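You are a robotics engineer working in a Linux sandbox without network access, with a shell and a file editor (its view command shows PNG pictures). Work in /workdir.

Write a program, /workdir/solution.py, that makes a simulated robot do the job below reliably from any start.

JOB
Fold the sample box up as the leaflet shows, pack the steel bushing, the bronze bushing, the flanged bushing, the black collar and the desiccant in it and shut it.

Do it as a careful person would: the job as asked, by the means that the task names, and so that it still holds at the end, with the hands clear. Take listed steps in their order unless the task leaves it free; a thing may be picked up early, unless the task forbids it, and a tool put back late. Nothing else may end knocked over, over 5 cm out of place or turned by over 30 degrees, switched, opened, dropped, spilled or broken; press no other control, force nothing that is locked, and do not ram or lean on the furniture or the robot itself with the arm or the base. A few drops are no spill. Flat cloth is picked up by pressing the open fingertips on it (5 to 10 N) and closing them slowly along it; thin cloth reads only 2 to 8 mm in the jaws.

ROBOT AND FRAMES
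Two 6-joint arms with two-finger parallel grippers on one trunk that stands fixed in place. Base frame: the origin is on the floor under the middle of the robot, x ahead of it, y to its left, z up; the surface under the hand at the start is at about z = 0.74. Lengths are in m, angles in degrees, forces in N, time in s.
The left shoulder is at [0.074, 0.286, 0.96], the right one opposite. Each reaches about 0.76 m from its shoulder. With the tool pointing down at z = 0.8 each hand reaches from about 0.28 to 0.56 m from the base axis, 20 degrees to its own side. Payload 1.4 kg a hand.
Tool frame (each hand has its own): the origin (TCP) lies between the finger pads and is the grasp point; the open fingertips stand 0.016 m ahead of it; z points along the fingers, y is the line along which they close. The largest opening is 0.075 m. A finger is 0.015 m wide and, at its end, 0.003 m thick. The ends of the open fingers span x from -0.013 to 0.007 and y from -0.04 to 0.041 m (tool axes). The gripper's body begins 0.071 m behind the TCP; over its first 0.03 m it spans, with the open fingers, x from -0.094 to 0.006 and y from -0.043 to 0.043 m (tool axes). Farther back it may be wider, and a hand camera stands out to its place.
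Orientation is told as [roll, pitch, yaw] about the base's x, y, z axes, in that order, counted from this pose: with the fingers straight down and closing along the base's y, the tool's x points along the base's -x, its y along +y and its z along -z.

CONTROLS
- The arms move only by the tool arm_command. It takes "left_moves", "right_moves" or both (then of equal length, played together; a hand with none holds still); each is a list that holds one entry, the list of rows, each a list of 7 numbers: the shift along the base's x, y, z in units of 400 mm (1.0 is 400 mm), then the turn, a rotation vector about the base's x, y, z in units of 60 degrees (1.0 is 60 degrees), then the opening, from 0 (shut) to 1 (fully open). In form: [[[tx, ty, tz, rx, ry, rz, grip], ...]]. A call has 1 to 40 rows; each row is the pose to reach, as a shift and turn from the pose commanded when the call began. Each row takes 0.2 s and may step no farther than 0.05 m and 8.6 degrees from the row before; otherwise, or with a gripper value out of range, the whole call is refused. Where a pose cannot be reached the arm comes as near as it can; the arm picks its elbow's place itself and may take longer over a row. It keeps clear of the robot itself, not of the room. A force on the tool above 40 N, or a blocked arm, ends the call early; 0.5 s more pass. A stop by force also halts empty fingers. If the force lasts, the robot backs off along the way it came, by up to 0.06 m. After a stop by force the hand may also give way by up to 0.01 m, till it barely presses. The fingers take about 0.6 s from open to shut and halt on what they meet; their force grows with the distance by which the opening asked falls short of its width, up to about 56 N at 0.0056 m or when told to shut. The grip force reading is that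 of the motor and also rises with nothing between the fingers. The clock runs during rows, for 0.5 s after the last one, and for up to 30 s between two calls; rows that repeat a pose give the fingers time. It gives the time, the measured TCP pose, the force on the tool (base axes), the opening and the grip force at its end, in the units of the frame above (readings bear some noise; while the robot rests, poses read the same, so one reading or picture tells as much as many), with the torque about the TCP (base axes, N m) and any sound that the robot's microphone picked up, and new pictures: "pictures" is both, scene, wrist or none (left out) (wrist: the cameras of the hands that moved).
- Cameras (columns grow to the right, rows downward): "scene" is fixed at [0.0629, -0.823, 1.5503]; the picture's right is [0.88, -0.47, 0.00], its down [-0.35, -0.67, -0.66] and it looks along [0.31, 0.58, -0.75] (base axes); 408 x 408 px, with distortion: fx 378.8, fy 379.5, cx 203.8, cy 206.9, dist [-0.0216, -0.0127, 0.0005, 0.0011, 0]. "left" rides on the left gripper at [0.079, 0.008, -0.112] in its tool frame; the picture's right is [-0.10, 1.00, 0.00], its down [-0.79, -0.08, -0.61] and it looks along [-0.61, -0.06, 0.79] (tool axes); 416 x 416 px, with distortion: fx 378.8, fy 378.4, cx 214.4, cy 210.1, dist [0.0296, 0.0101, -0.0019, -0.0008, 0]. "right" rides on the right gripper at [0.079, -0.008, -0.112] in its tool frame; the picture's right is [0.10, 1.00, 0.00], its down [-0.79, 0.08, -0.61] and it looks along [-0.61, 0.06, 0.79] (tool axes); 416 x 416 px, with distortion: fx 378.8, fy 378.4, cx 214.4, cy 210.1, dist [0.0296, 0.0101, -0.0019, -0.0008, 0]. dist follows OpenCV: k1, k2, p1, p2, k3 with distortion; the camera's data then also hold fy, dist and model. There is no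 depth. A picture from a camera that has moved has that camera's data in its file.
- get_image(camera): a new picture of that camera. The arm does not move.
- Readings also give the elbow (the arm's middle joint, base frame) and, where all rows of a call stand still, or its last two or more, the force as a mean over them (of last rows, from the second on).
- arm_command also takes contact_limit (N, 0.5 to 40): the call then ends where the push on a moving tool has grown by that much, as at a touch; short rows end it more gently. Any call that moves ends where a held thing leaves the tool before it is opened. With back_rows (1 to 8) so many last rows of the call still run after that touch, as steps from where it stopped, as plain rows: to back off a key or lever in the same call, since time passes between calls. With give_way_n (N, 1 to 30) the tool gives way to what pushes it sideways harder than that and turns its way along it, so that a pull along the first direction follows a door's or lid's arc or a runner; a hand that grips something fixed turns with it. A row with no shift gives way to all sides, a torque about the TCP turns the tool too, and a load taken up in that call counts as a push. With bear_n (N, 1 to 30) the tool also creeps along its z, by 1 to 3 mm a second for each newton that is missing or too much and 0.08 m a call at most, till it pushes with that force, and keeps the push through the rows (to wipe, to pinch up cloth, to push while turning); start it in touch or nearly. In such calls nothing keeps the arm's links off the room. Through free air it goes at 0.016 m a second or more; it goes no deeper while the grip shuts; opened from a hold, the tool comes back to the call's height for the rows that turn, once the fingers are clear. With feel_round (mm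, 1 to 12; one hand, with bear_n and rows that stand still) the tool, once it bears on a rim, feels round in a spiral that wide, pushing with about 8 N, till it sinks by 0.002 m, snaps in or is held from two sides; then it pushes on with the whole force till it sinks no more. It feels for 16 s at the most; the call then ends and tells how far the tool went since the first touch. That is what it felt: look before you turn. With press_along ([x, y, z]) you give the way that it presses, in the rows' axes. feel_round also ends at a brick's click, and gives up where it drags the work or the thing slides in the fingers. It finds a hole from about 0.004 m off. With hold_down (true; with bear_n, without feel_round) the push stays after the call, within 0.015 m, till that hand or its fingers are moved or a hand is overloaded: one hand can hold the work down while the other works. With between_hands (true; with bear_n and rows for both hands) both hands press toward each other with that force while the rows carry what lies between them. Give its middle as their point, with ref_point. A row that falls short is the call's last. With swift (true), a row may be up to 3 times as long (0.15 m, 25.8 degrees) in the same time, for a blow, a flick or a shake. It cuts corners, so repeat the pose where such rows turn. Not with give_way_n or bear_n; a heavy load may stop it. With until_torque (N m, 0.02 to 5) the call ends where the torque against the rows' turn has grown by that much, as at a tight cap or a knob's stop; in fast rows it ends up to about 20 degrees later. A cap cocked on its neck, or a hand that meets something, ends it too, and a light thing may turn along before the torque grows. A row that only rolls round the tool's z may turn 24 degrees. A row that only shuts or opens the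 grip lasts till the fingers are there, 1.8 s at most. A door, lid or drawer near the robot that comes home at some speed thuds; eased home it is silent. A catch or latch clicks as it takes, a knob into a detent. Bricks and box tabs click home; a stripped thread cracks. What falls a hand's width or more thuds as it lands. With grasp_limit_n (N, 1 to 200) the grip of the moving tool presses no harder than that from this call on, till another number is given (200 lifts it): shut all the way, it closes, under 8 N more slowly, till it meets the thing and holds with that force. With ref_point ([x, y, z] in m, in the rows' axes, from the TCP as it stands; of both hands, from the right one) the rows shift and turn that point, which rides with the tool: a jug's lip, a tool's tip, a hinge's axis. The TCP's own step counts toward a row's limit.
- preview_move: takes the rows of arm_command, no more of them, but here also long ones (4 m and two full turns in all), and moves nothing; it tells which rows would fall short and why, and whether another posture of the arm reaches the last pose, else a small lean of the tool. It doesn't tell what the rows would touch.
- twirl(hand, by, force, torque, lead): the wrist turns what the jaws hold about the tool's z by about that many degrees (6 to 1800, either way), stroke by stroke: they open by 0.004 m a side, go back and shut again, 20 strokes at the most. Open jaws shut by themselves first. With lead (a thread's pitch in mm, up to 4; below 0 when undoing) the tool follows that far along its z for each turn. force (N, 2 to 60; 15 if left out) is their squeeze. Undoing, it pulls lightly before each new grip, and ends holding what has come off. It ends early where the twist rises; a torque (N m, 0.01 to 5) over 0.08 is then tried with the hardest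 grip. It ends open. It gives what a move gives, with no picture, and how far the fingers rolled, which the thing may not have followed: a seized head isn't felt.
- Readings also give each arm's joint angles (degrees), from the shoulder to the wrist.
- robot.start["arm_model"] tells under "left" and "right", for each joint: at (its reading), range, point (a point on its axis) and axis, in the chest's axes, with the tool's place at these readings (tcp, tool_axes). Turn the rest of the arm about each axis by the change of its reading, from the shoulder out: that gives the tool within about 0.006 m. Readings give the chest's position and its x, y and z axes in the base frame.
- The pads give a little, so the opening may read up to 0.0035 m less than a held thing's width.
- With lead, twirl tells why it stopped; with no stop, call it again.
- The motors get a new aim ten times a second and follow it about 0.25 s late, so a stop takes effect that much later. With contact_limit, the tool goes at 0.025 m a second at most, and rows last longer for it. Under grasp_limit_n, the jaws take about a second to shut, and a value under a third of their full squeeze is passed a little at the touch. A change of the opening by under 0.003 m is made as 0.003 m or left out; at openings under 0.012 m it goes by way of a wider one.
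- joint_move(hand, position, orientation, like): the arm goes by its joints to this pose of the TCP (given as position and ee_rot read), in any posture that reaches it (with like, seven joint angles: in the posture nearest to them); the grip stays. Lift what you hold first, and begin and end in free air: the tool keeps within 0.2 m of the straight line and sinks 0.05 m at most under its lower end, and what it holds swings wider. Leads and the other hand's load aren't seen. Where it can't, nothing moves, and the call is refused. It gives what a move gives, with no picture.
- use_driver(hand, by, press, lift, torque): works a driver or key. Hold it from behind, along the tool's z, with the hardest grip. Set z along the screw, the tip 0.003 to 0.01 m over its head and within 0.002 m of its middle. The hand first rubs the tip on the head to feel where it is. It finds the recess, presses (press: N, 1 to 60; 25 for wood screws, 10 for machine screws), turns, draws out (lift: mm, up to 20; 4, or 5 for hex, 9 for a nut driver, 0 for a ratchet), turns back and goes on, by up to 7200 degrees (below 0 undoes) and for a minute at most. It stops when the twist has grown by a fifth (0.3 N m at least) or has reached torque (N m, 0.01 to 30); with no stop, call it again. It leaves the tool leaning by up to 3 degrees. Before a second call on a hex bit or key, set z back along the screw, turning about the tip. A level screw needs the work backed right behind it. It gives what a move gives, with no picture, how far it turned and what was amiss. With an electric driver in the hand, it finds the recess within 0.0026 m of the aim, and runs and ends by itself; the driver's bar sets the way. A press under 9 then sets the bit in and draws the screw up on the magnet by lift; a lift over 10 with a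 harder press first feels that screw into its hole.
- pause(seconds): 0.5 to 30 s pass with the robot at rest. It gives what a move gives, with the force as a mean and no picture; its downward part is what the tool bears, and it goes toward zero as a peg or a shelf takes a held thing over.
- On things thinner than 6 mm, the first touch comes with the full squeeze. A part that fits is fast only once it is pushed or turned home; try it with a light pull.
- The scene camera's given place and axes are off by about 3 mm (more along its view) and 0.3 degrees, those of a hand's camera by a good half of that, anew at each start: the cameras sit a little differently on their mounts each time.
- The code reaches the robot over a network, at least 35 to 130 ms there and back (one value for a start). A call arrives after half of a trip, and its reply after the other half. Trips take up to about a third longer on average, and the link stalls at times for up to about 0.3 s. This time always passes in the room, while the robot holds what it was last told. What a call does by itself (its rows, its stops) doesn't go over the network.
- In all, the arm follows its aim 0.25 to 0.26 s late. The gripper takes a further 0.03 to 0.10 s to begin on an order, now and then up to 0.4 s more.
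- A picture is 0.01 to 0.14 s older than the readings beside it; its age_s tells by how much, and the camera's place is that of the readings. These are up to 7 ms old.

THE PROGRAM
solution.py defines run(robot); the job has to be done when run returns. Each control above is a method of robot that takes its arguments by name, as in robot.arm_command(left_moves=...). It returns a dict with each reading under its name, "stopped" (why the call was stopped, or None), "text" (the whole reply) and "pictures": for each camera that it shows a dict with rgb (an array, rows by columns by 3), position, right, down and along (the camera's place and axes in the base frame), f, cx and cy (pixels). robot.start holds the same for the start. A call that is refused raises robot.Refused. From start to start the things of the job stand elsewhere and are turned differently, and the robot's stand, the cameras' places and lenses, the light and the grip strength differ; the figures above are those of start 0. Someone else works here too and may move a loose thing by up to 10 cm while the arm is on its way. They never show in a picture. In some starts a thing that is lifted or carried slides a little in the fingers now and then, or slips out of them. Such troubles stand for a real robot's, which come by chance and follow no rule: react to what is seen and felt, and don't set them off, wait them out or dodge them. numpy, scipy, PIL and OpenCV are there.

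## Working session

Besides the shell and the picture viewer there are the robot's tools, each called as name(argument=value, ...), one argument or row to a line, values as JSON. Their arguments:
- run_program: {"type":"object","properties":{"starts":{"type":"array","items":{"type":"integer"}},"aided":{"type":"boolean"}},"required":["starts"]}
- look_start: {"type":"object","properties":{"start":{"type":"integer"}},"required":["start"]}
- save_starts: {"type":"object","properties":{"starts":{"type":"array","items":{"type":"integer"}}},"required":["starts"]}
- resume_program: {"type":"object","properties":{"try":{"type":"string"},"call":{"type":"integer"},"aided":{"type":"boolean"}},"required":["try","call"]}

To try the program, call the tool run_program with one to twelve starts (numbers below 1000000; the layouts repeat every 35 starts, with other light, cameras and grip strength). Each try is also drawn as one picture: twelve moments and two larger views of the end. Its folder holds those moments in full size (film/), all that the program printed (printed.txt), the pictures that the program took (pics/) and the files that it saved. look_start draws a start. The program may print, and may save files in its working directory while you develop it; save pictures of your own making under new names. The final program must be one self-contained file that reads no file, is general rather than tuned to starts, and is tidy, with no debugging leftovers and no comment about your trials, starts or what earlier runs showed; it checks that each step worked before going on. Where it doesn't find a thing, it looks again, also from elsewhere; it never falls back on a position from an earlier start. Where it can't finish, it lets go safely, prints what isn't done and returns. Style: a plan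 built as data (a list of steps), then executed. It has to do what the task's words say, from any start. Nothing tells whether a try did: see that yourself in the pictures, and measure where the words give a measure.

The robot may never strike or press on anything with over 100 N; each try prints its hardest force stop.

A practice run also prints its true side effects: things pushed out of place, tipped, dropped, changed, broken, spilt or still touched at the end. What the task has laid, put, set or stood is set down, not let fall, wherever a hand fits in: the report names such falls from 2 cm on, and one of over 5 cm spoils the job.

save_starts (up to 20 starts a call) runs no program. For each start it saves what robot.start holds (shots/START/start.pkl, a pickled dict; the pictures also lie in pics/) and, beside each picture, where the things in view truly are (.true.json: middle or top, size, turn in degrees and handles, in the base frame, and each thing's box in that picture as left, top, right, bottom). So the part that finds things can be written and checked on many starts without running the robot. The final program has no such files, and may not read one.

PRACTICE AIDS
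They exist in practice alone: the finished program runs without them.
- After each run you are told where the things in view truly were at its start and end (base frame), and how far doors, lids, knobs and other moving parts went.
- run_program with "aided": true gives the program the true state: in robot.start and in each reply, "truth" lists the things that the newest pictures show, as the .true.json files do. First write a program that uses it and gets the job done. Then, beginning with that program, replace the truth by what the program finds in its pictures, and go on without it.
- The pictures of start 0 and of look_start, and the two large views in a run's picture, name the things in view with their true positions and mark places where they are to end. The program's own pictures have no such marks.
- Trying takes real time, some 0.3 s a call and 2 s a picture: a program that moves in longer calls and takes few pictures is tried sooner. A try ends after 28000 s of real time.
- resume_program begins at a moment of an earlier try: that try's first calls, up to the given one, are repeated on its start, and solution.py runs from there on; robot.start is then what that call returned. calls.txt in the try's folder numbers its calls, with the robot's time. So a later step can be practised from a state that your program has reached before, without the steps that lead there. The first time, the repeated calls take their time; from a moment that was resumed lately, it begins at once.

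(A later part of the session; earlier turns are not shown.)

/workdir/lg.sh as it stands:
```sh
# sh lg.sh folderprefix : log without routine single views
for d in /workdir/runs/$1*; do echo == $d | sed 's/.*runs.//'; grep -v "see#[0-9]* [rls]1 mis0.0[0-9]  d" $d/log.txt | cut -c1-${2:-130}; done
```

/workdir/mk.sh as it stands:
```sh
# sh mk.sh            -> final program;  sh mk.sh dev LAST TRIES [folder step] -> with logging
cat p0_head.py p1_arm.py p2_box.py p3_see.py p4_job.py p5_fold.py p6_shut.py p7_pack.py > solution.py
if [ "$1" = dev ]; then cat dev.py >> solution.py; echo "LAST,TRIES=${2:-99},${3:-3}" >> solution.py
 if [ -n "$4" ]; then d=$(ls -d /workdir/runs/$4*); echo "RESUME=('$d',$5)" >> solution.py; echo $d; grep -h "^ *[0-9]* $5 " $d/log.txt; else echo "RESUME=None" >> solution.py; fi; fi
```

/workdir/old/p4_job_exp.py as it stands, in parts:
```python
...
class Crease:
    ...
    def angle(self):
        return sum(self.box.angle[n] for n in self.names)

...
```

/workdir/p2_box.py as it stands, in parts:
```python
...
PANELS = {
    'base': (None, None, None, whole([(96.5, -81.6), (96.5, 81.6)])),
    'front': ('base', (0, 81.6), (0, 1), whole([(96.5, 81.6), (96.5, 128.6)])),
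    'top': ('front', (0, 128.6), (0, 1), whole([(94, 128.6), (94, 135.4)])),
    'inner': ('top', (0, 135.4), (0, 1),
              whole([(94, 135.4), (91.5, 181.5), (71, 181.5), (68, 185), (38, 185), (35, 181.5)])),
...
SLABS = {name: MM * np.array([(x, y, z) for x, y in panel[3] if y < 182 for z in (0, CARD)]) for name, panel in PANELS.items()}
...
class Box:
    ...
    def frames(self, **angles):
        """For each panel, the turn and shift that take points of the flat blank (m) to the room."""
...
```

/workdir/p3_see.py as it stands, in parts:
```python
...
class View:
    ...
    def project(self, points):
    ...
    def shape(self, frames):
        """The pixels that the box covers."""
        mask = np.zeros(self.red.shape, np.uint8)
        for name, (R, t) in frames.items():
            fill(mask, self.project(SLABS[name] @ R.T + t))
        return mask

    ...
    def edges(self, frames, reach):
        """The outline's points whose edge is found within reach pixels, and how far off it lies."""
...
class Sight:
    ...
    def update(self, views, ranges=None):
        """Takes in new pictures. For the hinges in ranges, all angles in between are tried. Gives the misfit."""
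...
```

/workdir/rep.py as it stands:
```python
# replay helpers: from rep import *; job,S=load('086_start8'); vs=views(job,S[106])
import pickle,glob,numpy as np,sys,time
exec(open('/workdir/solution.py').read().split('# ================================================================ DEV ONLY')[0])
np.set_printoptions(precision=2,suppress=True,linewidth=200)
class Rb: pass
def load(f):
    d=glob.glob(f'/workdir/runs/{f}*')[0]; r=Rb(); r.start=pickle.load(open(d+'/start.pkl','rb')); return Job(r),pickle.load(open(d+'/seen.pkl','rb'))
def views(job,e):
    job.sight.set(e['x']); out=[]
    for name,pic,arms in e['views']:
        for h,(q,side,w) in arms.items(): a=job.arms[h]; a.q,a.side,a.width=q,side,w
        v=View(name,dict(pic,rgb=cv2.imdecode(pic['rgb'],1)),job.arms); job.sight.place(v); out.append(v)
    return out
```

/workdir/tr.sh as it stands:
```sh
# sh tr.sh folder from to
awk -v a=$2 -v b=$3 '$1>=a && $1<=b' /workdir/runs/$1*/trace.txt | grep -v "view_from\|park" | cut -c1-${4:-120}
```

run_program(
  starts=[4,43,19,0,33,3],
  aided=true,
)

```text
start 4: the program ran to its end; ended at 1667 s after 673 calls; force stops 1, the hardest at 40 N; side effects: none; picture: runs/091_start4/film.png
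truly, at the start (base frame, m): sample box middle [0.405, -0.231, 0.741], turned -151.0 degrees; steel bushing middle [0.456, 0.292, 0.75], turned 147.0 degrees; sample box inside top [0.406, -0.232, 0.743], turned -151.0 degrees; bronze bushing middle [0.408, 0.17, 0.75], turned 95.0 degrees; flanged bushing middle [0.617, -0.09, 0.75], turned -158.0 degrees; black collar middle [0.461, 0.009, 0.748], turned -116.0 degrees; sample box front wall middle [0.354, -0.138, 0.741], turned to -0.0 degrees (shut 90.0, open 0.0); sample box wall top middle [0.341, -0.115, 0.741], turned to -0.0 degrees (shut 90.0, open 0.0); sample box right front ear middle [0.248, -0.194, 0.741], turned to -0.0 degrees (shut 90.0, open 0.0); sample box inner wall middle [0.329, -0.092, 0.741], turned to 0.0 degrees (shut 90.0, open 0.0); sample box right side middle [0.3, -0.288, 0.741], turned to 0.0 degrees (shut 90.0, open 0.0); sample box left front ear middle [0.458, -0.079, 0.741], turned to -0.0 degrees (shut 90.0, open 0.0); sample box left side middle [0.51, -0.173, 0.741], turned to 0.0 degrees (shut 90.0, open 0.0); sample box back wall middle [0.456, -0.323, 0.741], turned to -0.0 degrees (shut 90.0, open 0.0); sample box right back ear middle [0.35, -0.38, 0.741], turned to 0.0 degrees (shut 90.0, open 0.0); sample box left back ear middle [0.56, -0.265, 0.741], turned to 0.0 degrees (shut 90.0, open 0.0)
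truly, at the end (base frame, m): sample box middle [0.406, -0.229, 0.741], turned -177.0 degrees; sample box inside top [0.407, -0.231, 0.743], turned -177.0 degrees; bronze bushing middle [0.408, 0.17, 0.75], turned 95.0 degrees; flanged bushing middle [0.617, -0.09, 0.75], turned -158.0 degrees; black collar middle [0.461, 0.009, 0.748], turned -116.0 degrees; desiccant middle [0.686, 0.061, 0.75], turned 168.0 degrees; sample box right lid wing middle [0.307, -0.443, 0.742], turned to 0.2 degrees (shut 90.0, open 0.0); sample box right back ear middle [0.336, -0.315, 0.769], turned to 80.9 degrees (shut 90.0, open 0.0); sample box lid middle [0.417, -0.434, 0.742], turned to -0.2 degrees (shut 90.0, open 0.0); sample box back wall middle [0.412, -0.334, 0.742], turned to 0.2 degrees (shut 90.0, open 0.0); sample box right side middle [0.306, -0.234, 0.765], turned to 81.3 degrees (shut 90.0, open 0.0); sample box lid flap middle [0.421, -0.53, 0.742], turned to 0.0 degrees (shut 90.0, open 0.0); sample box left back ear middle [0.487, -0.306, 0.771], turned to 83.9 degrees (shut 90.0, open 0.0); sample box left lid wing middle [0.527, -0.432, 0.742], turned to 0.4 degrees (shut 90.0, open 0.0); sample box right front ear middle [0.331, -0.151, 0.769], turned to 82.0 degrees (shut 90.0, open 0.0); sample box inner wall middle [0.402, -0.133, 0.799], turned to 85.6 degrees (shut 90.0, open 0.0)
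truly, parts that move: sample box front wall turns from 90 (shut) to 0 (open) degrees: -0 at the start, -0.3 to 92 on the way, 52.9 at the end; sample box wall top turns from 90 (shut) to 0 (open) degrees: -0 at the start, -0.8 to 13.1 on the way, 1.5 at the end; sample box right front ear turns from 90 (shut) to 0 (open) degrees: -0 at the start, -4.3 to 138.2 on the way, 82 at the end; sample box inner wall turns from 90 (shut) to 0 (open) degrees: 0 at the start, -0.1 to 142.9 on the way, 85.6 at the end; sample box right side turns from 90 (shut) to 0 (open) degrees: 0 at the start, 0 to 136.6 on the way, 81.3 at the end; sample box left front ear turns from 90 (shut) to 0 (open) degrees: -0 at the start, -0.5 to 139.5 on the way, 82.8 at the end; sample box left side turns from 90 (shut) to 0 (open) degrees: 0 at the start, 0 to 129.1 on the way, 76.3 at the end; sample box back wall turns from 90 (shut) to 0 (open) degrees: -0 at the start, -1.1 to 7.7 on the way, 0.2 at the end
14: the left hand has missed the front wall
14: the left hand has missed the front wall
14: the left hand has missed the front wall
FAILED 14 roll in and lock the inner wall
t1667 cpu37 |406 -229 2.6 0| fr=53 in=86 ns=81 nfe=82 nbe=81 fs=76 ffe=83 fbe=84

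start 43: the program ran to its end; ended at 1738 s after 685 calls; force stops 0; side effects: none; picture: runs/091_start43/film.png
truly, at the start (base frame, m): sample box middle [0.463, -0.286, 0.741], turned 158.0 degrees; steel bushing middle [0.562, -0.028, 0.75], turned -143.0 degrees; sample box inside top [0.463, -0.288, 0.743], turned 158.0 degrees; bronze bushing middle [0.392, 0.102, 0.75], turned -161.0 degrees; flanged bushing middle [0.7, 0.034, 0.75], turned -60.0 degrees; black collar middle [0.444, -0.042, 0.748], turned -108.0 degrees; desiccant middle [0.401, 0.033, 0.75], turned 35.0 degrees; sample box right side middle [0.352, -0.241, 0.741], turned to 0.0 degrees (shut 90.0, open 0.0); sample box right back ear middle [0.313, -0.338, 0.741], turned to 0.0 degrees (shut 90.0, open 0.0); sample box right front ear middle [0.393, -0.142, 0.741], turned to -0.0 degrees (shut 90.0, open 0.0); sample box back wall middle [0.423, -0.384, 0.741], turned to -0.0 degrees (shut 90.0, open 0.0); sample box right lid wing middle [0.282, -0.438, 0.741], turned to 0.0 degrees (shut 90.0, open 0.0); sample box front wall middle [0.503, -0.189, 0.741], turned to -0.0 degrees (shut 90.0, open 0.0); sample box wall top middle [0.513, -0.164, 0.741], turned to -0.0 degrees (shut 90.0, open 0.0); sample box inner wall middle [0.523, -0.14, 0.741], turned to -0.0 degrees (shut 90.0, open 0.0); sample box lid middle [0.386, -0.476, 0.741], turned to -0.0 degrees (shut 90.0, open 0.0)
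truly, at the end (base frame, m): sample box middle [0.389, -0.227, 0.741], turned -174.0 degrees; steel bushing middle [0.562, -0.028, 0.75], turned -143.0 degrees; sample box inside top [0.389, -0.229, 0.743], turned -174.0 degrees; bronze bushing middle [0.392, 0.102, 0.75], turned -161.0 degrees; flanged bushing middle [0.7, 0.034, 0.75], turned -60.0 degrees; black collar middle [0.444, -0.042, 0.748], turned -108.0 degrees; desiccant middle [0.401, 0.033, 0.75], turned 35.0 degrees; sample box right back ear middle [0.324, -0.316, 0.769], turned to 81.3 degrees (shut 90.0, open 0.0); sample box right lid wing middle [0.3, -0.445, 0.742], turned to 0.1 degrees (shut 90.0, open 0.0); sample box lid middle [0.41, -0.431, 0.742], turned to -0.1 degrees (shut 90.0, open 0.0); sample box back wall middle [0.4, -0.332, 0.742], turned to 0.0 degrees (shut 90.0, open 0.0); sample box right side middle [0.29, -0.237, 0.765], turned to 81.3 degrees (shut 90.0, open 0.0); sample box lid flap middle [0.419, -0.526, 0.741], turned to 0.0 degrees (shut 90.0, open 0.0); sample box left back ear middle [0.474, -0.302, 0.771], turned to 80.0 degrees (shut 90.0, open 0.0); sample box left lid wing middle [0.519, -0.423, 0.742], turned to 0.4 degrees (shut 90.0, open 0.0); sample box right front ear middle [0.31, -0.152, 0.769], turned to 82.5 degrees (shut 90.0, open 0.0)
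truly, parts that move: sample box right side turns from 90 (shut) to 0 (open) degrees: 0 at the start, 0 to 136.3 on the way, 81.3 at the end; sample box right back ear turns from 90 (shut) to 0 (open) degrees: 0 at the start, -3.8 to 139.3 on the way, 81.3 at the end; sample box right front ear turns from 90 (shut) to 0 (open) degrees: -0 at the start, -3.8 to 139 on the way, 82.5 at the end; sample box back wall turns from 90 (shut) to 0 (open) degrees: -0 at the start, -0.9 to 1.1 on the way, 0 at the end; sample box right lid wing turns from 90 (shut) to 0 (open) degrees: 0 at the start, 0 to 0.1 on the way, 0.1 at the end; sample box front wall turns from 90 (shut) to 0 (open) degrees: -0 at the start, -0.3 to 92.5 on the way, 53.2 at the end; sample box wall top turns from 90 (shut) to 0 (open) degrees: -0 at the start, -0.1 to 45.2 on the way, 25 at the end; sample box inner wall turns from 90 (shut) to 0 (open) degrees: -0 at the start, -0.1 to 84.8 on the way, 49.5 at the end
14: the inner wall does not fold down
14: the inner wall does not fold down
14: the inner wall does not fold down
FAILED 14 roll in and lock the inner wall
t1737 cpu39 |389 -227 5.5 0| fr=53 top=25 in=50 ns=81 nfe=82 nbe=81 fs=76 ffe=90 fbe=80

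start 19: the program ran to its end; ended at 1828 s after 700 calls; force stops 0; side effects: none; picture: runs/091_start19/film.png
truly, at the start (base frame, m): sample box middle [0.468, -0.227, 0.741], turned 177.0 degrees; steel bushing middle [0.631, -0.086, 0.75], turned -84.0 degrees; sample box inside top [0.468, -0.229, 0.743], turned 177.0 degrees; bronze bushing middle [0.466, 0.159, 0.75], turned 41.0 degrees; flanged bushing middle [0.53, -0.014, 0.75], turned -91.0 degrees; black collar middle [0.419, 0.027, 0.748], turned -126.0 degrees; desiccant middle [0.701, 0.061, 0.75], turned -10.0 degrees; sample box right side middle [0.348, -0.221, 0.741], turned to 0.0 degrees (shut 90.0, open 0.0); sample box right back ear middle [0.343, -0.326, 0.741], turned to 0.0 degrees (shut 90.0, open 0.0); sample box right front ear middle [0.354, -0.114, 0.741], turned to -0.0 degrees (shut 90.0, open 0.0); sample box back wall middle [0.463, -0.332, 0.741], turned to -0.0 degrees (shut 90.0, open 0.0); sample box front wall middle [0.473, -0.122, 0.741], turned to -0.0 degrees (shut 90.0, open 0.0); sample box right lid wing middle [0.347, -0.43, 0.741], turned to 0.0 degrees (shut 90.0, open 0.0); sample box wall top middle [0.475, -0.095, 0.741], turned to -0.0 degrees (shut 90.0, open 0.0); sample box inner wall middle [0.476, -0.069, 0.741], turned to 0.0 degrees (shut 90.0, open 0.0); sample box lid middle [0.457, -0.432, 0.741], turned to 0.0 degrees (shut 90.0, open 0.0)
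truly, at the end (base frame, m): sample box middle [0.42, -0.214, 0.742], turned -176.0 degrees; sample box inside top [0.42, -0.216, 0.743], turned -176.0 degrees; bronze bushing middle [0.466, 0.159, 0.75], turned 41.0 degrees; flanged bushing middle [0.53, -0.014, 0.75], turned -91.0 degrees; black collar middle [0.419, 0.027, 0.748], turned -126.0 degrees; sample box right lid wing middle [0.326, -0.43, 0.742], turned to 0.1 degrees (shut 90.0, open 0.0); sample box right back ear middle [0.352, -0.302, 0.769], turned to 81.7 degrees (shut 90.0, open 0.0); sample box lid middle [0.435, -0.419, 0.741], turned to 0.0 degrees (shut 90.0, open 0.0); sample box back wall middle [0.428, -0.319, 0.742], turned to -0.0 degrees (shut 90.0, open 0.0); sample box right side middle [0.32, -0.222, 0.765], turned to 81.2 degrees (shut 90.0, open 0.0); sample box lid flap middle [0.442, -0.514, 0.742], turned to 0.0 degrees (shut 90.0, open 0.0); sample box left lid wing middle [0.545, -0.414, 0.742], turned to 0.2 degrees (shut 90.0, open 0.0); sample box right front ear middle [0.343, -0.138, 0.769], turned to 82.5 degrees (shut 90.0, open 0.0); sample box inner wall middle [0.413, -0.118, 0.801], turned to 73.4 degrees (shut 90.0, open 0.0); sample box left side middle [0.522, -0.207, 0.765], turned to 76.9 degrees (shut 90.0, open 0.0); sample box front wall middle [0.413, -0.119, 0.76], turned to 52.9 degrees (shut 90.0, open 0.0)
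truly, parts that move: sample box right side turns from 90 (shut) to 0 (open) degrees: 0 at the start, 0 to 136.3 on the way, 81.2 at the end; sample box right back ear turns from 90 (shut) to 0 (open) degrees: 0 at the start, -3.8 to 139.8 on the way, 81.7 at the end; sample box right front ear turns from 90 (shut) to 0 (open) degrees: -0 at the start, -3.8 to 139.2 on the way, 82.5 at the end; sample box back wall turns from 90 (shut) to 0 (open) degrees: -0 at the start, -0.3 to 0.8 on the way, -0 at the end; sample box front wall turns from 90 (shut) to 0 (open) degrees: -0 at the start, -1 to 92 on the way, 52.9 at the end; sample box right lid wing turns from 90 (shut) to 0 (open) degrees: 0 at the start, 0 to 0.2 on the way, 0.1 at the end; sample box wall top turns from 90 (shut) to 0 (open) degrees: -0 at the start, -0.1 to 22.1 on the way, 9.3 at the end; sample box inner wall turns from 90 (shut) to 0 (open) degrees: 0 at the start, -0.1 to 123.4 on the way, 73.4 at the end
14: the inner wall does not lock
14: the inner wall does not lock
14: the inner wall does not lock
FAILED 14 roll in and lock the inner wall
t1827 cpu51 |420 -214 4.1 0| fr=53 top=9 in=73 ns=81 nfe=82 nbe=82 fs=77 ffe=82 fbe=80

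start 0: the program ran to its end; ended at 1661 s after 652 calls; force stops 1, the hardest at 40 N; side effects: none; picture: runs/091_start0/film.png
truly, at the start (base frame, m): sample box middle [0.381, -0.292, 0.741], turned 169.0 degrees; steel bushing middle [0.461, 0.037, 0.75], turned -98.0 degrees; sample box inside top [0.381, -0.293, 0.743], turned 169.0 degrees; bronze bushing middle [0.49, -0.059, 0.75], turned 61.0 degrees; flanged bushing middle [0.338, 0.009, 0.75], turned -151.0 degrees; black collar middle [0.26, 0.018, 0.748], turned 171.0 degrees; desiccant middle [0.666, -0.082, 0.75], turned -46.0 degrees; sample box back wall middle [0.361, -0.395, 0.741], turned to -0.0 degrees (shut 90.0, open 0.0); sample box front wall middle [0.402, -0.189, 0.741], turned to -0.0 degrees (shut 90.0, open 0.0); sample box right side middle [0.264, -0.268, 0.741], turned to 0.0 degrees (shut 90.0, open 0.0); sample box left side middle [0.499, -0.315, 0.741], turned to 0.0 degrees (shut 90.0, open 0.0); sample box wall top middle [0.407, -0.162, 0.741], turned to -0.0 degrees (shut 90.0, open 0.0); sample box right back ear middle [0.243, -0.371, 0.741], turned to 0.0 degrees (shut 90.0, open 0.0); sample box left back ear middle [0.478, -0.418, 0.741], turned to 0.0 degrees (shut 90.0, open 0.0); sample box right front ear middle [0.285, -0.163, 0.741], turned to -0.0 degrees (shut 90.0, open 0.0); sample box inner wall middle [0.412, -0.136, 0.741], turned to 0.0 degrees (shut 90.0, open 0.0)
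truly, at the end (base frame, m): sample box middle [0.423, -0.228, 0.741], turned -177.0 degrees; steel bushing middle [0.461, 0.037, 0.75], turned -98.0 degrees; sample box inside top [0.423, -0.229, 0.743], turned -177.0 degrees; bronze bushing middle [0.321, 0.162, 0.75], turned 73.0 degrees; flanged bushing middle [0.338, 0.009, 0.75], turned -151.0 degrees; black collar middle [0.26, 0.018, 0.748], turned 171.0 degrees; desiccant middle [0.666, -0.082, 0.75], turned -46.0 degrees; sample box right lid wing middle [0.323, -0.441, 0.742], turned to 0.3 degrees (shut 90.0, open 0.0); sample box right back ear middle [0.353, -0.314, 0.769], turned to 80.9 degrees (shut 90.0, open 0.0); sample box lid middle [0.433, -0.433, 0.742], turned to -0.0 degrees (shut 90.0, open 0.0); sample box back wall middle [0.428, -0.333, 0.742], turned to 0.0 degrees (shut 90.0, open 0.0); sample box right side middle [0.323, -0.233, 0.765], turned to 81.1 degrees (shut 90.0, open 0.0); sample box lid flap middle [0.438, -0.528, 0.742], turned to 0.0 degrees (shut 90.0, open 0.0); sample box left back ear middle [0.504, -0.306, 0.77], turned to 80.4 degrees (shut 90.0, open 0.0); sample box left lid wing middle [0.543, -0.43, 0.742], turned to 0.4 degrees (shut 90.0, open 0.0); sample box right front ear middle [0.347, -0.149, 0.769], turned to 82.1 degrees (shut 90.0, open 0.0)
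truly, parts that move: sample box back wall turns from 90 (shut) to 0 (open) degrees: -0 at the start, -1.1 to 0.9 on the way, 0 at the end; sample box front wall turns from 90 (shut) to 0 (open) degrees: -0 at the start, -0.8 to 92.8 on the way, 52.9 at the end; sample box right side turns from 90 (shut) to 0 (open) degrees: 0 at the start, 0 to 136.1 on the way, 81.1 at the end; sample box left side turns from 90 (shut) to 0 (open) degrees: 0 at the start, 0 to 129.1 on the way, 76.3 at the end; sample box wall top turns from 90 (shut) to 0 (open) degrees: -0 at the start, -0.1 to 15.4 on the way, 4.6 at the end; sample box right back ear turns from 90 (shut) to 0 (open) degrees: 0 at the start, -3.3 to 138.3 on the way, 80.9 at the end; sample box left back ear turns from 90 (shut) to 0 (open) degrees: 0 at the start, -1.3 to 137.3 on the way, 80.4 at the end; sample box right front ear turns from 90 (shut) to 0 (open) degrees: -0 at the start, -3.3 to 138.4 on the way, 82.1 at the end
14: the inner wall does not fold down
14: the inner wall does not fold down
14: the inner wall does not fold down
FAILED 14 roll in and lock the inner wall
t1660 cpu39 |423 -228 2.6 0| fr=53 top=5 in=82 ns=81 nfe=82 nbe=81 fs=76 ffe=98 fbe=80

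start 33: the program ran to its end; ended at 1693 s after 673 calls; force stops 0; side effects: none; picture: runs/091_start33/film.png
truly, at the start (base frame, m): sample box middle [0.369, -0.282, 0.741], turned 175.0 degrees; steel bushing middle [0.371, 0.169, 0.75], turned 85.0 degrees; sample box inside top [0.369, -0.284, 0.743], turned 175.0 degrees; bronze bushing middle [0.411, -0.073, 0.75], turned -29.0 degrees; flanged bushing middle [0.502, 0.06, 0.75], turned -174.0 degrees; black collar middle [0.305, -0.048, 0.748], turned 125.0 degrees; desiccant middle [0.392, 0.085, 0.75], turned -80.0 degrees; sample box front wall middle [0.378, -0.177, 0.741], turned to -0.0 degrees (shut 90.0, open 0.0); sample box wall top middle [0.381, -0.151, 0.741], turned to -0.0 degrees (shut 90.0, open 0.0); sample box inner wall middle [0.383, -0.124, 0.741], turned to 0.0 degrees (shut 90.0, open 0.0); sample box right front ear middle [0.259, -0.164, 0.741], turned to -0.0 degrees (shut 90.0, open 0.0); sample box right side middle [0.249, -0.271, 0.741], turned to 0.0 degrees (shut 90.0, open 0.0); sample box left front ear middle [0.498, -0.186, 0.741], turned to -0.0 degrees (shut 90.0, open 0.0); sample box left side middle [0.488, -0.293, 0.741], turned to 0.0 degrees (shut 90.0, open 0.0); sample box back wall middle [0.359, -0.387, 0.741], turned to -0.0 degrees (shut 90.0, open 0.0); sample box right back ear middle [0.24, -0.376, 0.741], turned to 0.0 degrees (shut 90.0, open 0.0)
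truly, at the end (base frame, m): sample box middle [0.418, -0.233, 0.741], turned -177.0 degrees; steel bushing middle [0.371, 0.169, 0.75], turned 85.0 degrees; sample box inside top [0.418, -0.235, 0.743], turned -177.0 degrees; bronze bushing middle [0.526, 0.2, 0.75], turned 76.0 degrees; flanged bushing middle [0.502, 0.06, 0.75], turned -174.0 degrees; black collar middle [0.325, 0.278, 0.748], turned 175.0 degrees; desiccant middle [0.392, 0.085, 0.75], turned -80.0 degrees; sample box right lid wing middle [0.319, -0.447, 0.742], turned to 0.3 degrees (shut 90.0, open 0.0); sample box right back ear middle [0.348, -0.319, 0.769], turned to 80.5 degrees (shut 90.0, open 0.0); sample box lid middle [0.429, -0.438, 0.742], turned to -0.1 degrees (shut 90.0, open 0.0); sample box back wall middle [0.424, -0.338, 0.742], turned to 0.1 degrees (shut 90.0, open 0.0); sample box right side middle [0.318, -0.238, 0.765], turned to 81.1 degrees (shut 90.0, open 0.0); sample box lid flap middle [0.434, -0.533, 0.741], turned to 0.0 degrees (shut 90.0, open 0.0); sample box left back ear middle [0.497, -0.311, 0.769], turned to 80.5 degrees (shut 90.0, open 0.0); sample box left lid wing middle [0.539, -0.435, 0.742], turned to 0.2 degrees (shut 90.0, open 0.0); sample box right front ear middle [0.343, -0.155, 0.769], turned to 82.9 degrees (shut 90.0, open 0.0)
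truly, parts that move: sample box front wall turns from 90 (shut) to 0 (open) degrees: -0 at the start, -0.8 to 90.7 on the way, 52.1 at the end; sample box wall top turns from 90 (shut) to 0 (open) degrees: -0 at the start, -0.1 to 30.5 on the way, 13.6 at the end; sample box inner wall turns from 90 (shut) to 0 (open) degrees: 0 at the start, -0.1 to 137.9 on the way, 82.6 at the end; sample box right front ear turns from 90 (shut) to 0 (open) degrees: -0 at the start, -2.8 to 139.6 on the way, 82.9 at the end; sample box right side turns from 90 (shut) to 0 (open) degrees: 0 at the start, 0 to 135.8 on the way, 81.1 at the end; sample box left front ear turns from 90 (shut) to 0 (open) degrees: -0 at the start, -1.4 to 139 on the way, 89.5 at the end; sample box left side turns from 90 (shut) to 0 (open) degrees: 0 at the start, 0 to 134.8 on the way, 79.9 at the end; sample box back wall turns from 90 (shut) to 0 (open) degrees: -0 at the start, -0.7 to 0.4 on the way, 0.1 at the end
14: the inner wall does not fold down
14: the inner wall does not fold down
14: the left hand has missed the front wall
FAILED 14 roll in and lock the inner wall
t1692 cpu37 |418 -233 3.0 0| fr=52 top=14 in=83 ns=81 nfe=83 nbe=80 fs=80 ffe=90 fbe=80

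start 3: the program ran to its end; ended at 1535 s after 613 calls; force stops 1, the hardest at 40 N; side effects: none; picture: runs/091_start3/film.png
truly, at the start (base frame, m): sample box middle [0.475, -0.254, 0.741], turned -177.0 degrees; steel bushing middle [0.459, 0.195, 0.75], turned -119.0 degrees; sample box inside top [0.475, -0.256, 0.743], turned -177.0 degrees; bronze bushing middle [0.541, 0.221, 0.75], turned 93.0 degrees; flanged bushing middle [0.418, 0.116, 0.75], turned -21.0 degrees; black collar middle [0.676, -0.057, 0.748], turned -53.0 degrees; desiccant middle [0.6, 0.054, 0.75], turned -130.0 degrees; sample box right front ear middle [0.35, -0.152, 0.741], turned to -0.0 degrees (shut 90.0, open 0.0); sample box right side middle [0.355, -0.26, 0.741], turned to 0.0 degrees (shut 90.0, open 0.0); sample box front wall middle [0.47, -0.149, 0.741], turned to -0.0 degrees (shut 90.0, open 0.0); sample box wall top middle [0.469, -0.122, 0.741], turned to -0.0 degrees (shut 90.0, open 0.0); sample box inner wall middle [0.468, -0.096, 0.741], turned to 0.0 degrees (shut 90.0, open 0.0); sample box right back ear middle [0.36, -0.364, 0.741], turned to 0.0 degrees (shut 90.0, open 0.0); sample box back wall middle [0.48, -0.359, 0.741], turned to -0.0 degrees (shut 90.0, open 0.0); sample box left front ear middle [0.59, -0.141, 0.741], turned to -0.0 degrees (shut 90.0, open 0.0); sample box left side middle [0.595, -0.248, 0.741], turned to 0.0 degrees (shut 90.0, open 0.0)
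truly, at the end (base frame, m): sample box middle [0.414, -0.234, 0.741], turned -177.0 degrees; steel bushing middle [0.459, 0.195, 0.75], turned -119.0 degrees; sample box inside top [0.414, -0.235, 0.743], turned -177.0 degrees; bronze bushing middle [0.541, 0.221, 0.75], turned 93.0 degrees; flanged bushing middle [0.418, 0.116, 0.75], turned -21.0 degrees; black collar middle [0.676, -0.057, 0.748], turned -53.0 degrees; desiccant middle [0.6, 0.054, 0.75], turned -130.0 degrees; sample box right back ear middle [0.345, -0.32, 0.769], turned to 81.2 degrees (shut 90.0, open 0.0); sample box right lid wing middle [0.316, -0.448, 0.742], turned to 0.2 degrees (shut 90.0, open 0.0); sample box lid middle [0.426, -0.439, 0.742], turned to -0.1 degrees (shut 90.0, open 0.0); sample box back wall middle [0.42, -0.339, 0.742], turned to 0.0 degrees (shut 90.0, open 0.0); sample box right side middle [0.314, -0.239, 0.765], turned to 81.4 degrees (shut 90.0, open 0.0); sample box lid flap middle [0.431, -0.534, 0.742], turned to 0.0 degrees (shut 90.0, open 0.0); sample box left back ear middle [0.495, -0.312, 0.77], turned to 80.7 degrees (shut 90.0, open 0.0); sample box left lid wing middle [0.536, -0.435, 0.742], turned to 0.2 degrees (shut 90.0, open 0.0); sample box right front ear middle [0.338, -0.156, 0.769], turned to 82.9 degrees (shut 90.0, open 0.0)
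truly, parts that move: sample box right front ear turns from 90 (shut) to 0 (open) degrees: -0 at the start, -4.9 to 139.6 on the way, 82.9 at the end; sample box right side turns from 90 (shut) to 0 (open) degrees: 0 at the start, 0 to 136.9 on the way, 81.4 at the end; sample box front wall turns from 90 (shut) to 0 (open) degrees: -0 at the start, -0.6 to 92.9 on the way, 53.4 at the end; sample box wall top turns from 90 (shut) to 0 (open) degrees: -0 at the start, -0.1 to 55.2 on the way, 30.8 at the end; sample box inner wall turns from 90 (shut) to 0 (open) degrees: 0 at the start, -0.1 to 89.7 on the way, 52.5 at the end; sample box right back ear turns from 90 (shut) to 0 (open) degrees: 0 at the start, -4.9 to 139.2 on the way, 81.2 at the end; sample box back wall turns from 90 (shut) to 0 (open) degrees: -0 at the start, -0.6 to 0.3 on the way, 0 at the end; sample box left front ear turns from 90 (shut) to 0 (open) degrees: -0 at the start, -0.4 to 134 on the way, 101.2 at the end
14: the inner wall does not fold down
14: the inner wall does not fold down
14: the inner wall does not fold down
FAILED 14 roll in and lock the inner wall
t1535 cpu35 |414 -234 3.2 0| fr=53 top=31 in=52 ns=81 nfe=83 nbe=81 fs=77 ffe=101 fbe=81
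```

```bash
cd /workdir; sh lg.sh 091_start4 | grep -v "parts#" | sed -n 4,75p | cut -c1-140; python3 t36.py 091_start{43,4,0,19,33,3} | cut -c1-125
```

```text
  65   see#0 r8 mis0.01  d1,-1,-0.1
  67 2 find the table's edge call 28 
  78 3 square the blank call 36 edge 0.258
 107   see#3 r2 mis0.01  d0,-2,-0.1
 109 4 calibrate the left hand call 51 
 146   see#4 l8 mis0.02  d0,-3,0.1
 148 5 find the parts call 69 
 165 6 fold up the far side call 78 
 204   see#10 r2 mis0.00  d1,0,0.1 at 371,-283,10 fs=6~2/6
 235   see#12 r2 mis0.00  d1,5,-0.0 at 351,-293,12 fs=5~2/5
 270   see#15 r2 mis0.01  d0,-3,-0.1
 307   see#17 r2 mis0.00  d1,1,-0.0 at 356,-298,4 fs=9~2/9
 361   see#19 r2 mis0.00  d1,1,0.1 at 348,-300,4 fs=32~2/33
 396   see#22 r2 mis0.01  d0,-2,0.1
 415   cut ['fold_up', 'bend', 'persist'] stopped in row 9 (right hand): the held thing left the tool; the commanded pose is now t
 446   see#24 r2 mis0.01  d9,-1,0.0 at 361,-296,1 fs=87~1/76
 493   see#26 r2 mis0.02  d10,-2,-0.1 at 354,-296,1 fs=85~0/76
 494 7 fold up the near side call 209 
 527   see#28 r2 mis0.01  d4,-3,-0.3 at 383,-286,0 fs=79~1/76
 578   see#30 r2 mis0.01  d0,-2,0.0 at 383,-286,0 ns=15~2/15
 578   reach (0, 1) 16 18
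 651   see#32 r2 mis0.00  d1,-3,-0.3 at 379,-286,0 ns=76~1/76
 702   see#34 r2 mis0.00  d0,-3,-0.2 at 378,-286,0 ns=81~1/81
 704 8 fold in the near back ear call 280 
 750   see#36 r2 mis0.01  d0,-4,-0.3 at 375,-287,2 ns=82~1/81 nbe=85~6/82
 751 9 fold in the near front ear call 296 
 799   see#38 r2 mis0.01  d0,-2,-0.2 at 376,-290,0 ns=81~1/81 nfe=83~4/82
 800 10 fold in the far back ear call 313 
 842   see#40 r2 mis0.01  d-2,-6,0.9 at 404,-267,-17 nfe=86~4/82 fs=76~2/76 fbe=76~2/71
 874   see#42 r2 mis0.01  d1,-2,-0.1 at 371,-287,0 nfe=85~3/82 fs=82~2/76
 914   see#44 r2 mis0.01  d2,-1,-0.4 at 379,-297,0 nfe=85~3/82 fs=78~2/76 fbe=84~2/85
 915 11 fold in the far front ear call 359 
 945   see#46 r2 mis0.01  d1,-1,-0.3 at 370,-289,0 nfe=85~3/82 fs=81~2/76
 989   see#48 r2 mis0.02  d1,-1,-0.4 at 373,-288,1 nfe=85~2/82 fs=81~1/76 ffe=82~2/83
 990 12 crease the inner wall call 390 
1023   cut ['fold_up', 'prise', 'persist'] stopped in row 6 (right hand): the held thing left the tool; the commanded pose is now 
1045   see#50 r2 mis0.02  d0,0,-0.2 at 383,-294,5 top=-2~4/0 in=7~4/5 nfe=85~2/82 fs=80~1/76
1070   see#52 r2 mis0.01  d0,-1,-0.1 at 368,-289,0 nfe=85~2/82 fs=81~2/76
1124   see#54 r2 mis0.02  d-1,0,-0.1 at 373,-292,2 top=0~4/-0 in=16~4/17 fs=80~1/76 ffe=83~2/74
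1139   cut ['fold_up', 'bend', 'persist'] stopped in row 8 (right hand): the force on the tool passed its limit at 40 N (the readi
1181   see#56 r2 mis0.02  d0,0,0.1 at 376,-295,2 top=4~4/-1 in=81~4/85 fs=80~1/76 ffe=83~2/76
1183 13 raise the front wall call 467 
1229   see#58 r2 mis0.02  d0,0,-0.1 at 376,-294,2 fr=10~1/10 top=5~3/1 in=84~3/85 fs=79~1/76 ffe=83~2/76
1277   see#60 r2 mis0.01  d0,0,0.2 at 375,-300,2 fr=39~1/39 in=87~3/86 fs=78~1/75
1279 14 roll in and lock the inner wall call 501 
1312   see#62 r2 mis0.02  d-1,0,0.1 at 411,-228,0 fr=38~1/38 fs=80~2/76
1356   see#65 r2 mis0.01  d0,-1,-0.0 at 406,-228,1 fr=36~1/37 ns=81~1/81 fs=80~1/76
1410   TROUBLE the left hand has missed the front wall
1439   see#67 r3 mis0.02  d0,1,-0.0 at 406,-229,1 fr=51~1/52 top=15~3/2 in=74~2/86
1483   see#70 r2 mis0.02  d1,1,0.1 at 405,-229,2 fr=49~1/51 top=16~2/2 in=74~2/86 ns=82~2/81 fs=82~2/76
1533   TROUBLE the left hand has missed the front wall
1562   see#72 r3 mis0.02  d0,1,-0.1 at 405,-230,2 fr=51~1/53 top=15~3/2 in=75~3/86
1606   see#75 r2 mis0.03  d1,0,0.1 at 406,-228,2 fr=49~1/52 top=15~3/2 in=74~2/86 ns=81~1/81 fs=82~2/76
1654   TROUBLE the left hand has missed the front wall
091_start43
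   1 0 find the blank call 1 
  11 1 calibrate the right hand call 9 
  63   see#0 r8 mis0.01  d0,-1,-0.2
  65 2 find the table's edge call 28 
  78 3 square the blank call 36 edge 0.306
 113   see#3 r2 mis0.01  d1,-2,-0.1
 114 4 calibrate the left hand call 51 
 151   see#4 l8 mis0.02  d0,-4,0.1
 153 5 find the parts call 69 
 171 6 fold up the far side call 78 
 209   see#10 r2 mis0.00  d0,-2,0.1 at 386,-282,-5 fs=2~1/3
 251   see#12 r2 mis0.00  d0,-2,-0.1 at 385,-282,-4 fs=6~1/7
 291   see#14 r2 mis0.00  d1,-1,-0.1 at 360,-285,-2 fs=5~1/6
 328   see#17 r2 mis0.01  d0,-3,-0.2
 369   see#19 r2 mis0.01  d0,-1,-0.1 at 378,-291,1 fs=7~1/8
 423   see#21 r2 mis0.00  d-1,0,-0.3 at 370,-293,3 fs=30~2/30
 460   see#24 r2 mis0.01  d0,-3,-0.0
start43 fs w18.6  g1 plant -42.1 -1.3 roll 31 outer -26.2 8.3 est 159 true 122 rest 76 [ 3 -2 10] |
start43 ns w21.4  g4 plant -32.1 -1.8 roll 33 outer -14.2 10.0 est 140 true 136 rest 81 [-3 -1 20] |
start4 fs w17.5  g1 plant -42.4 -0.8 roll 31 outer -27.4 8.3 est 160 true 122 rest 76 [ 2 -1 10] |
start4 ns w21.3  g3 plant -32.2 -1.7 roll 33 outer -14.4 10.0 est 140 true 137 rest 81 [-3 -2 20] |
start0 fs w17.1  g1 plant -41.5 -1.5 roll 31 outer -26.9 7.3 est 162 true 122 rest 76 [ 4 -1 10] |
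start0 ns w20.5  g4 plant -30.5 -0.8 roll 34 outer -13.6 10.7 est 137 true 136 rest 81 [-4 -2 20] |
start19 fs w18.0  g2 plant -43.1 -2.9 roll 31 outer -27.7 6.5 est 164 true 124 rest 77 [ 3 -1  9] |
start19 ns w21.3  g4 plant -32.0 -2.7 roll 33 outer -14.3 9.0 est 143 true 136 rest 81 [-3 -1 20] |
start33 fs w17.5  g2 plant -41.9 -2.8 roll 31 outer -27.0 6.3 est 164 true 126 rest 80 [ 3 -1  9] |
start33 ns w21.5  g3 plant -32.4 -2.7 roll 33 outer -14.5 9.1 est 143 true 136 rest 81 [-4 -2 20] |
start3 fs w17.6  g2 plant -41.0 -1.7 roll 32 outer -26.0 7.6 est 161 true 125 rest 77 [ 3 -2  9] |
start3 ns w19.8  g5 plant -29.5 -0.6 roll 34 outer -13.1 10.4 est 136 true 137 rest 81 [-3 -1 20] |
```

```bash
cd /workdir; cat sv.py; sed -i "s#d=glob.glob(f'/workdir/runs/{f}\*')\[0\]#d=f'/workdir/runs/{f}'#" rep.py; sed -i 's#/workdir/runs/$1\*; do#/workdir/runs/$1; do#' lg.sh; sed -i 's#runs/$1\*/trace#runs/$1/trace#' tr.sh; sed -i 's#ls -d /workdir/runs/$4\*#ls -d /workdir/runs/$4#' mk.sh; python3 sv.py 091_start4 v/a.png 23 24 25 26; grep "see#2[2-6] " runs/091_start4/log.txt; grep -h "fs=[78]" runs/091_start{43,0,19,33,3}/log.txt | grep "fs=[^ ]*$" | grep -v "=.*=" | cut -c1-100
```

```text
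# python3 sv.py folderprefix out idx... : montage of the views of SEEN entries
import sys,pickle,glob,cv2,numpy as np
d=glob.glob('/workdir/runs/'+sys.argv[1]+'*')[0]; S=pickle.load(open(d+'/seen.pkl','rb'))
ims=[]
for k in sys.argv[3:]:
    for name,pic,_ in S[int(k)]['views']:
        im=cv2.imdecode(pic['rgb'],1)[...,::-1].copy(); im=cv2.resize(im,(416,416)); cv2.putText(im,k+name[0],(5,20),0,0.7,(0,0,255),2); ims.append(im)
c=min(4,len(ims))
while len(ims)%c: ims.append(0*ims[0])
cv2.imwrite(sys.argv[2],np.vstack([np.hstack(ims[i:i+c]) for i in range(0,len(ims),c)]))
 396   see#22 r2 mis0.01  d0,-2,0.1
 408   see#23 r1 mis0.01  d1,-2,0.1
 446   see#24 r2 mis0.01  d9,-1,0.0 at 361,-296,1 fs=87~1/76
 450   see#25 r1 mis0.02  d9,-1,0.1
 493   see#26 r2 mis0.02  d10,-2,-0.1 at 354,-296,1 fs=85~0/76
 369   see#19 r2 mis0.01  d0,-1,-0.1 at 378,-291,1 fs=7~1/8
 500   see#26 r2 mis0.01  d8,-1,-0.2 at 388,-295,0 fs=86~1/76
 548   see#28 r2 mis0.01  d9,-2,-0.4 at 381,-296,1 fs=85~0/76
 585   see#30 r2 mis0.01  d1,-2,-0.3 at 434,-288,0 fs=81~2/76
 395   see#23 r2 mis0.01  d-3,-2,-0.2 at 387,-285,1 fs=7~1/8
 531   see#30 r2 mis0.01  d8,-1,-0.2 at 387,-294,2 fs=88~1/76
 578   see#32 r2 mis0.01  d8,-3,-0.2 at 380,-293,2 fs=85~0/76
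 728   see#38 r2 mis0.02  d0,-3,-0.1 at 374,-292,3 fs=82~1/75
 747   see#40 r2 mis0.00  d2,-4,-0.2 at 389,-288,0 fs=79~1/76
 441   see#26 r2 mis0.01  d6,2,-0.1 at 371,-297,1 fs=85~1/77
 490   see#28 r2 mis0.01  d7,-2,-0.3 at 362,-298,2 fs=85~0/77
 524   see#30 r2 mis0.01  d3,-2,-0.2 at 384,-289,0 fs=79~1/77
 482   see#26 r2 mis0.01  d4,1,-0.2 at 393,-299,2 fs=87~1/80
 536   see#28 r2 mis0.01  d3,0,-0.5 at 384,-300,3 fs=85~1/80
 626   see#32 r2 mis0.01  d1,-1,-0.2 at 398,-289,0 fs=82~1/80
 864   see#42 r2 mis0.00  d-3,-1,-0.6 at 402,-289,0 fs=81~1/80
1087   see#52 r2 mis0.01  d-1,-1,-0.2 at 400,-290,0 fs=81~1/80
1216   see#58 r2 mis0.03  d-1,0,-0.5 at 398,-290,0 fs=81~1/80
 248   see#12 r2 mis0.00  d-2,-1,-0.1 at 385,-283,0 fs=7~1/9
 388   see#19 r2 mis0.01  d7,3,-0.1 at 388,-295,0 fs=86~1/77
 463   see#23 r2 mis0.01  d-1,-2,-0.2 at 432,-289,0 fs=78~1/77
 776   see#37 r2 mis0.01  d0,-2,-0.1 at 389,-289,0 fs=78~1/77
```

View /workdir/v/a.png

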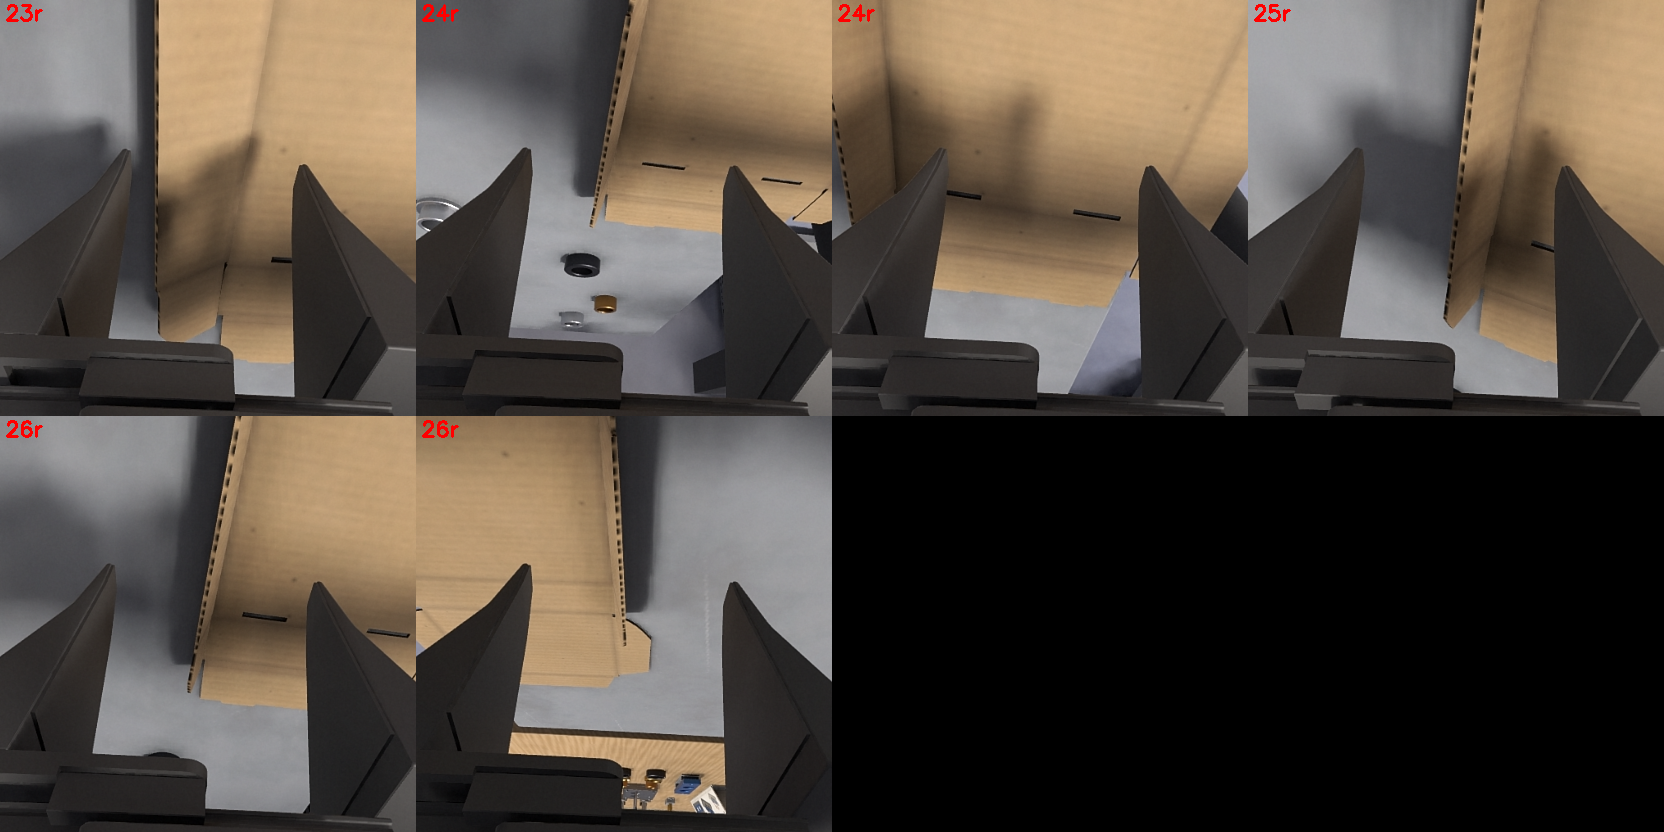

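```bash
cd /workdir; cat > t38.py <<'E'
# draw the fit: python3 t38.py run k...
from rep import *
job,S=load(sys.argv[1]); ims=[]
for k in sys.argv[2:]:
    e=S[int(k)]; vs=views(job,e); job.sight.cov=e['cov'].copy(); m=job.sight.update(vs,e['doubts']); b=job.box
    print(k,'mis %.3f'%m,((b.origin-e['true'][0])[:2]*1000).round(1),{n:(round(b.angle[n]),round(e['true'][2][n])) for n in e['doubts']})
    for v in vs:
        im=cv2.resize(v.rgb[...,::-1].astype(np.uint8),None,fx=2,fy=2); fr=b.frames()
        for name,(R,t) in fr.items():
            uv=v.project(SLABS[name]@R.T+t)*2+.5
            for h in (0,1): cv2.polylines(im,[np.round(uv[h::2]).astype(np.int32)],True,(255,0,0),1)
        names,pts,nr,sh=v.edges(fr,3)
        for n,p in zip(names,v.project(pts)*2+.5): cv2.circle(im,tuple(p.astype(int)),2,[(0,0,255),(0,255,0),(0,255,255)][0 if n==0 else 1 if 'side' in list(PANELS)[n] else 2],-1)
        ims.append(im[:832,:832] if im.shape[0]>=832 else cv2.resize(im,(832,832)))
while len(ims)%2: ims.append(0*ims[0])
cv2.imwrite('v/a.png',cv2.resize(np.vstack([np.hstack(ims[i:i+2]) for i in range(0,len(ims),2)]),None,fx=.75,fy=.75,interpolation=cv2.INTER_AREA))
E
python3 t38.py 091_start4 24 26
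```

```text
24 mis 0.013 [ 9.4 -1.1] {'far side': (87, 76)}
26 mis 0.023 [ 9.7 -2.3] {'far side': (85, 76)}
```

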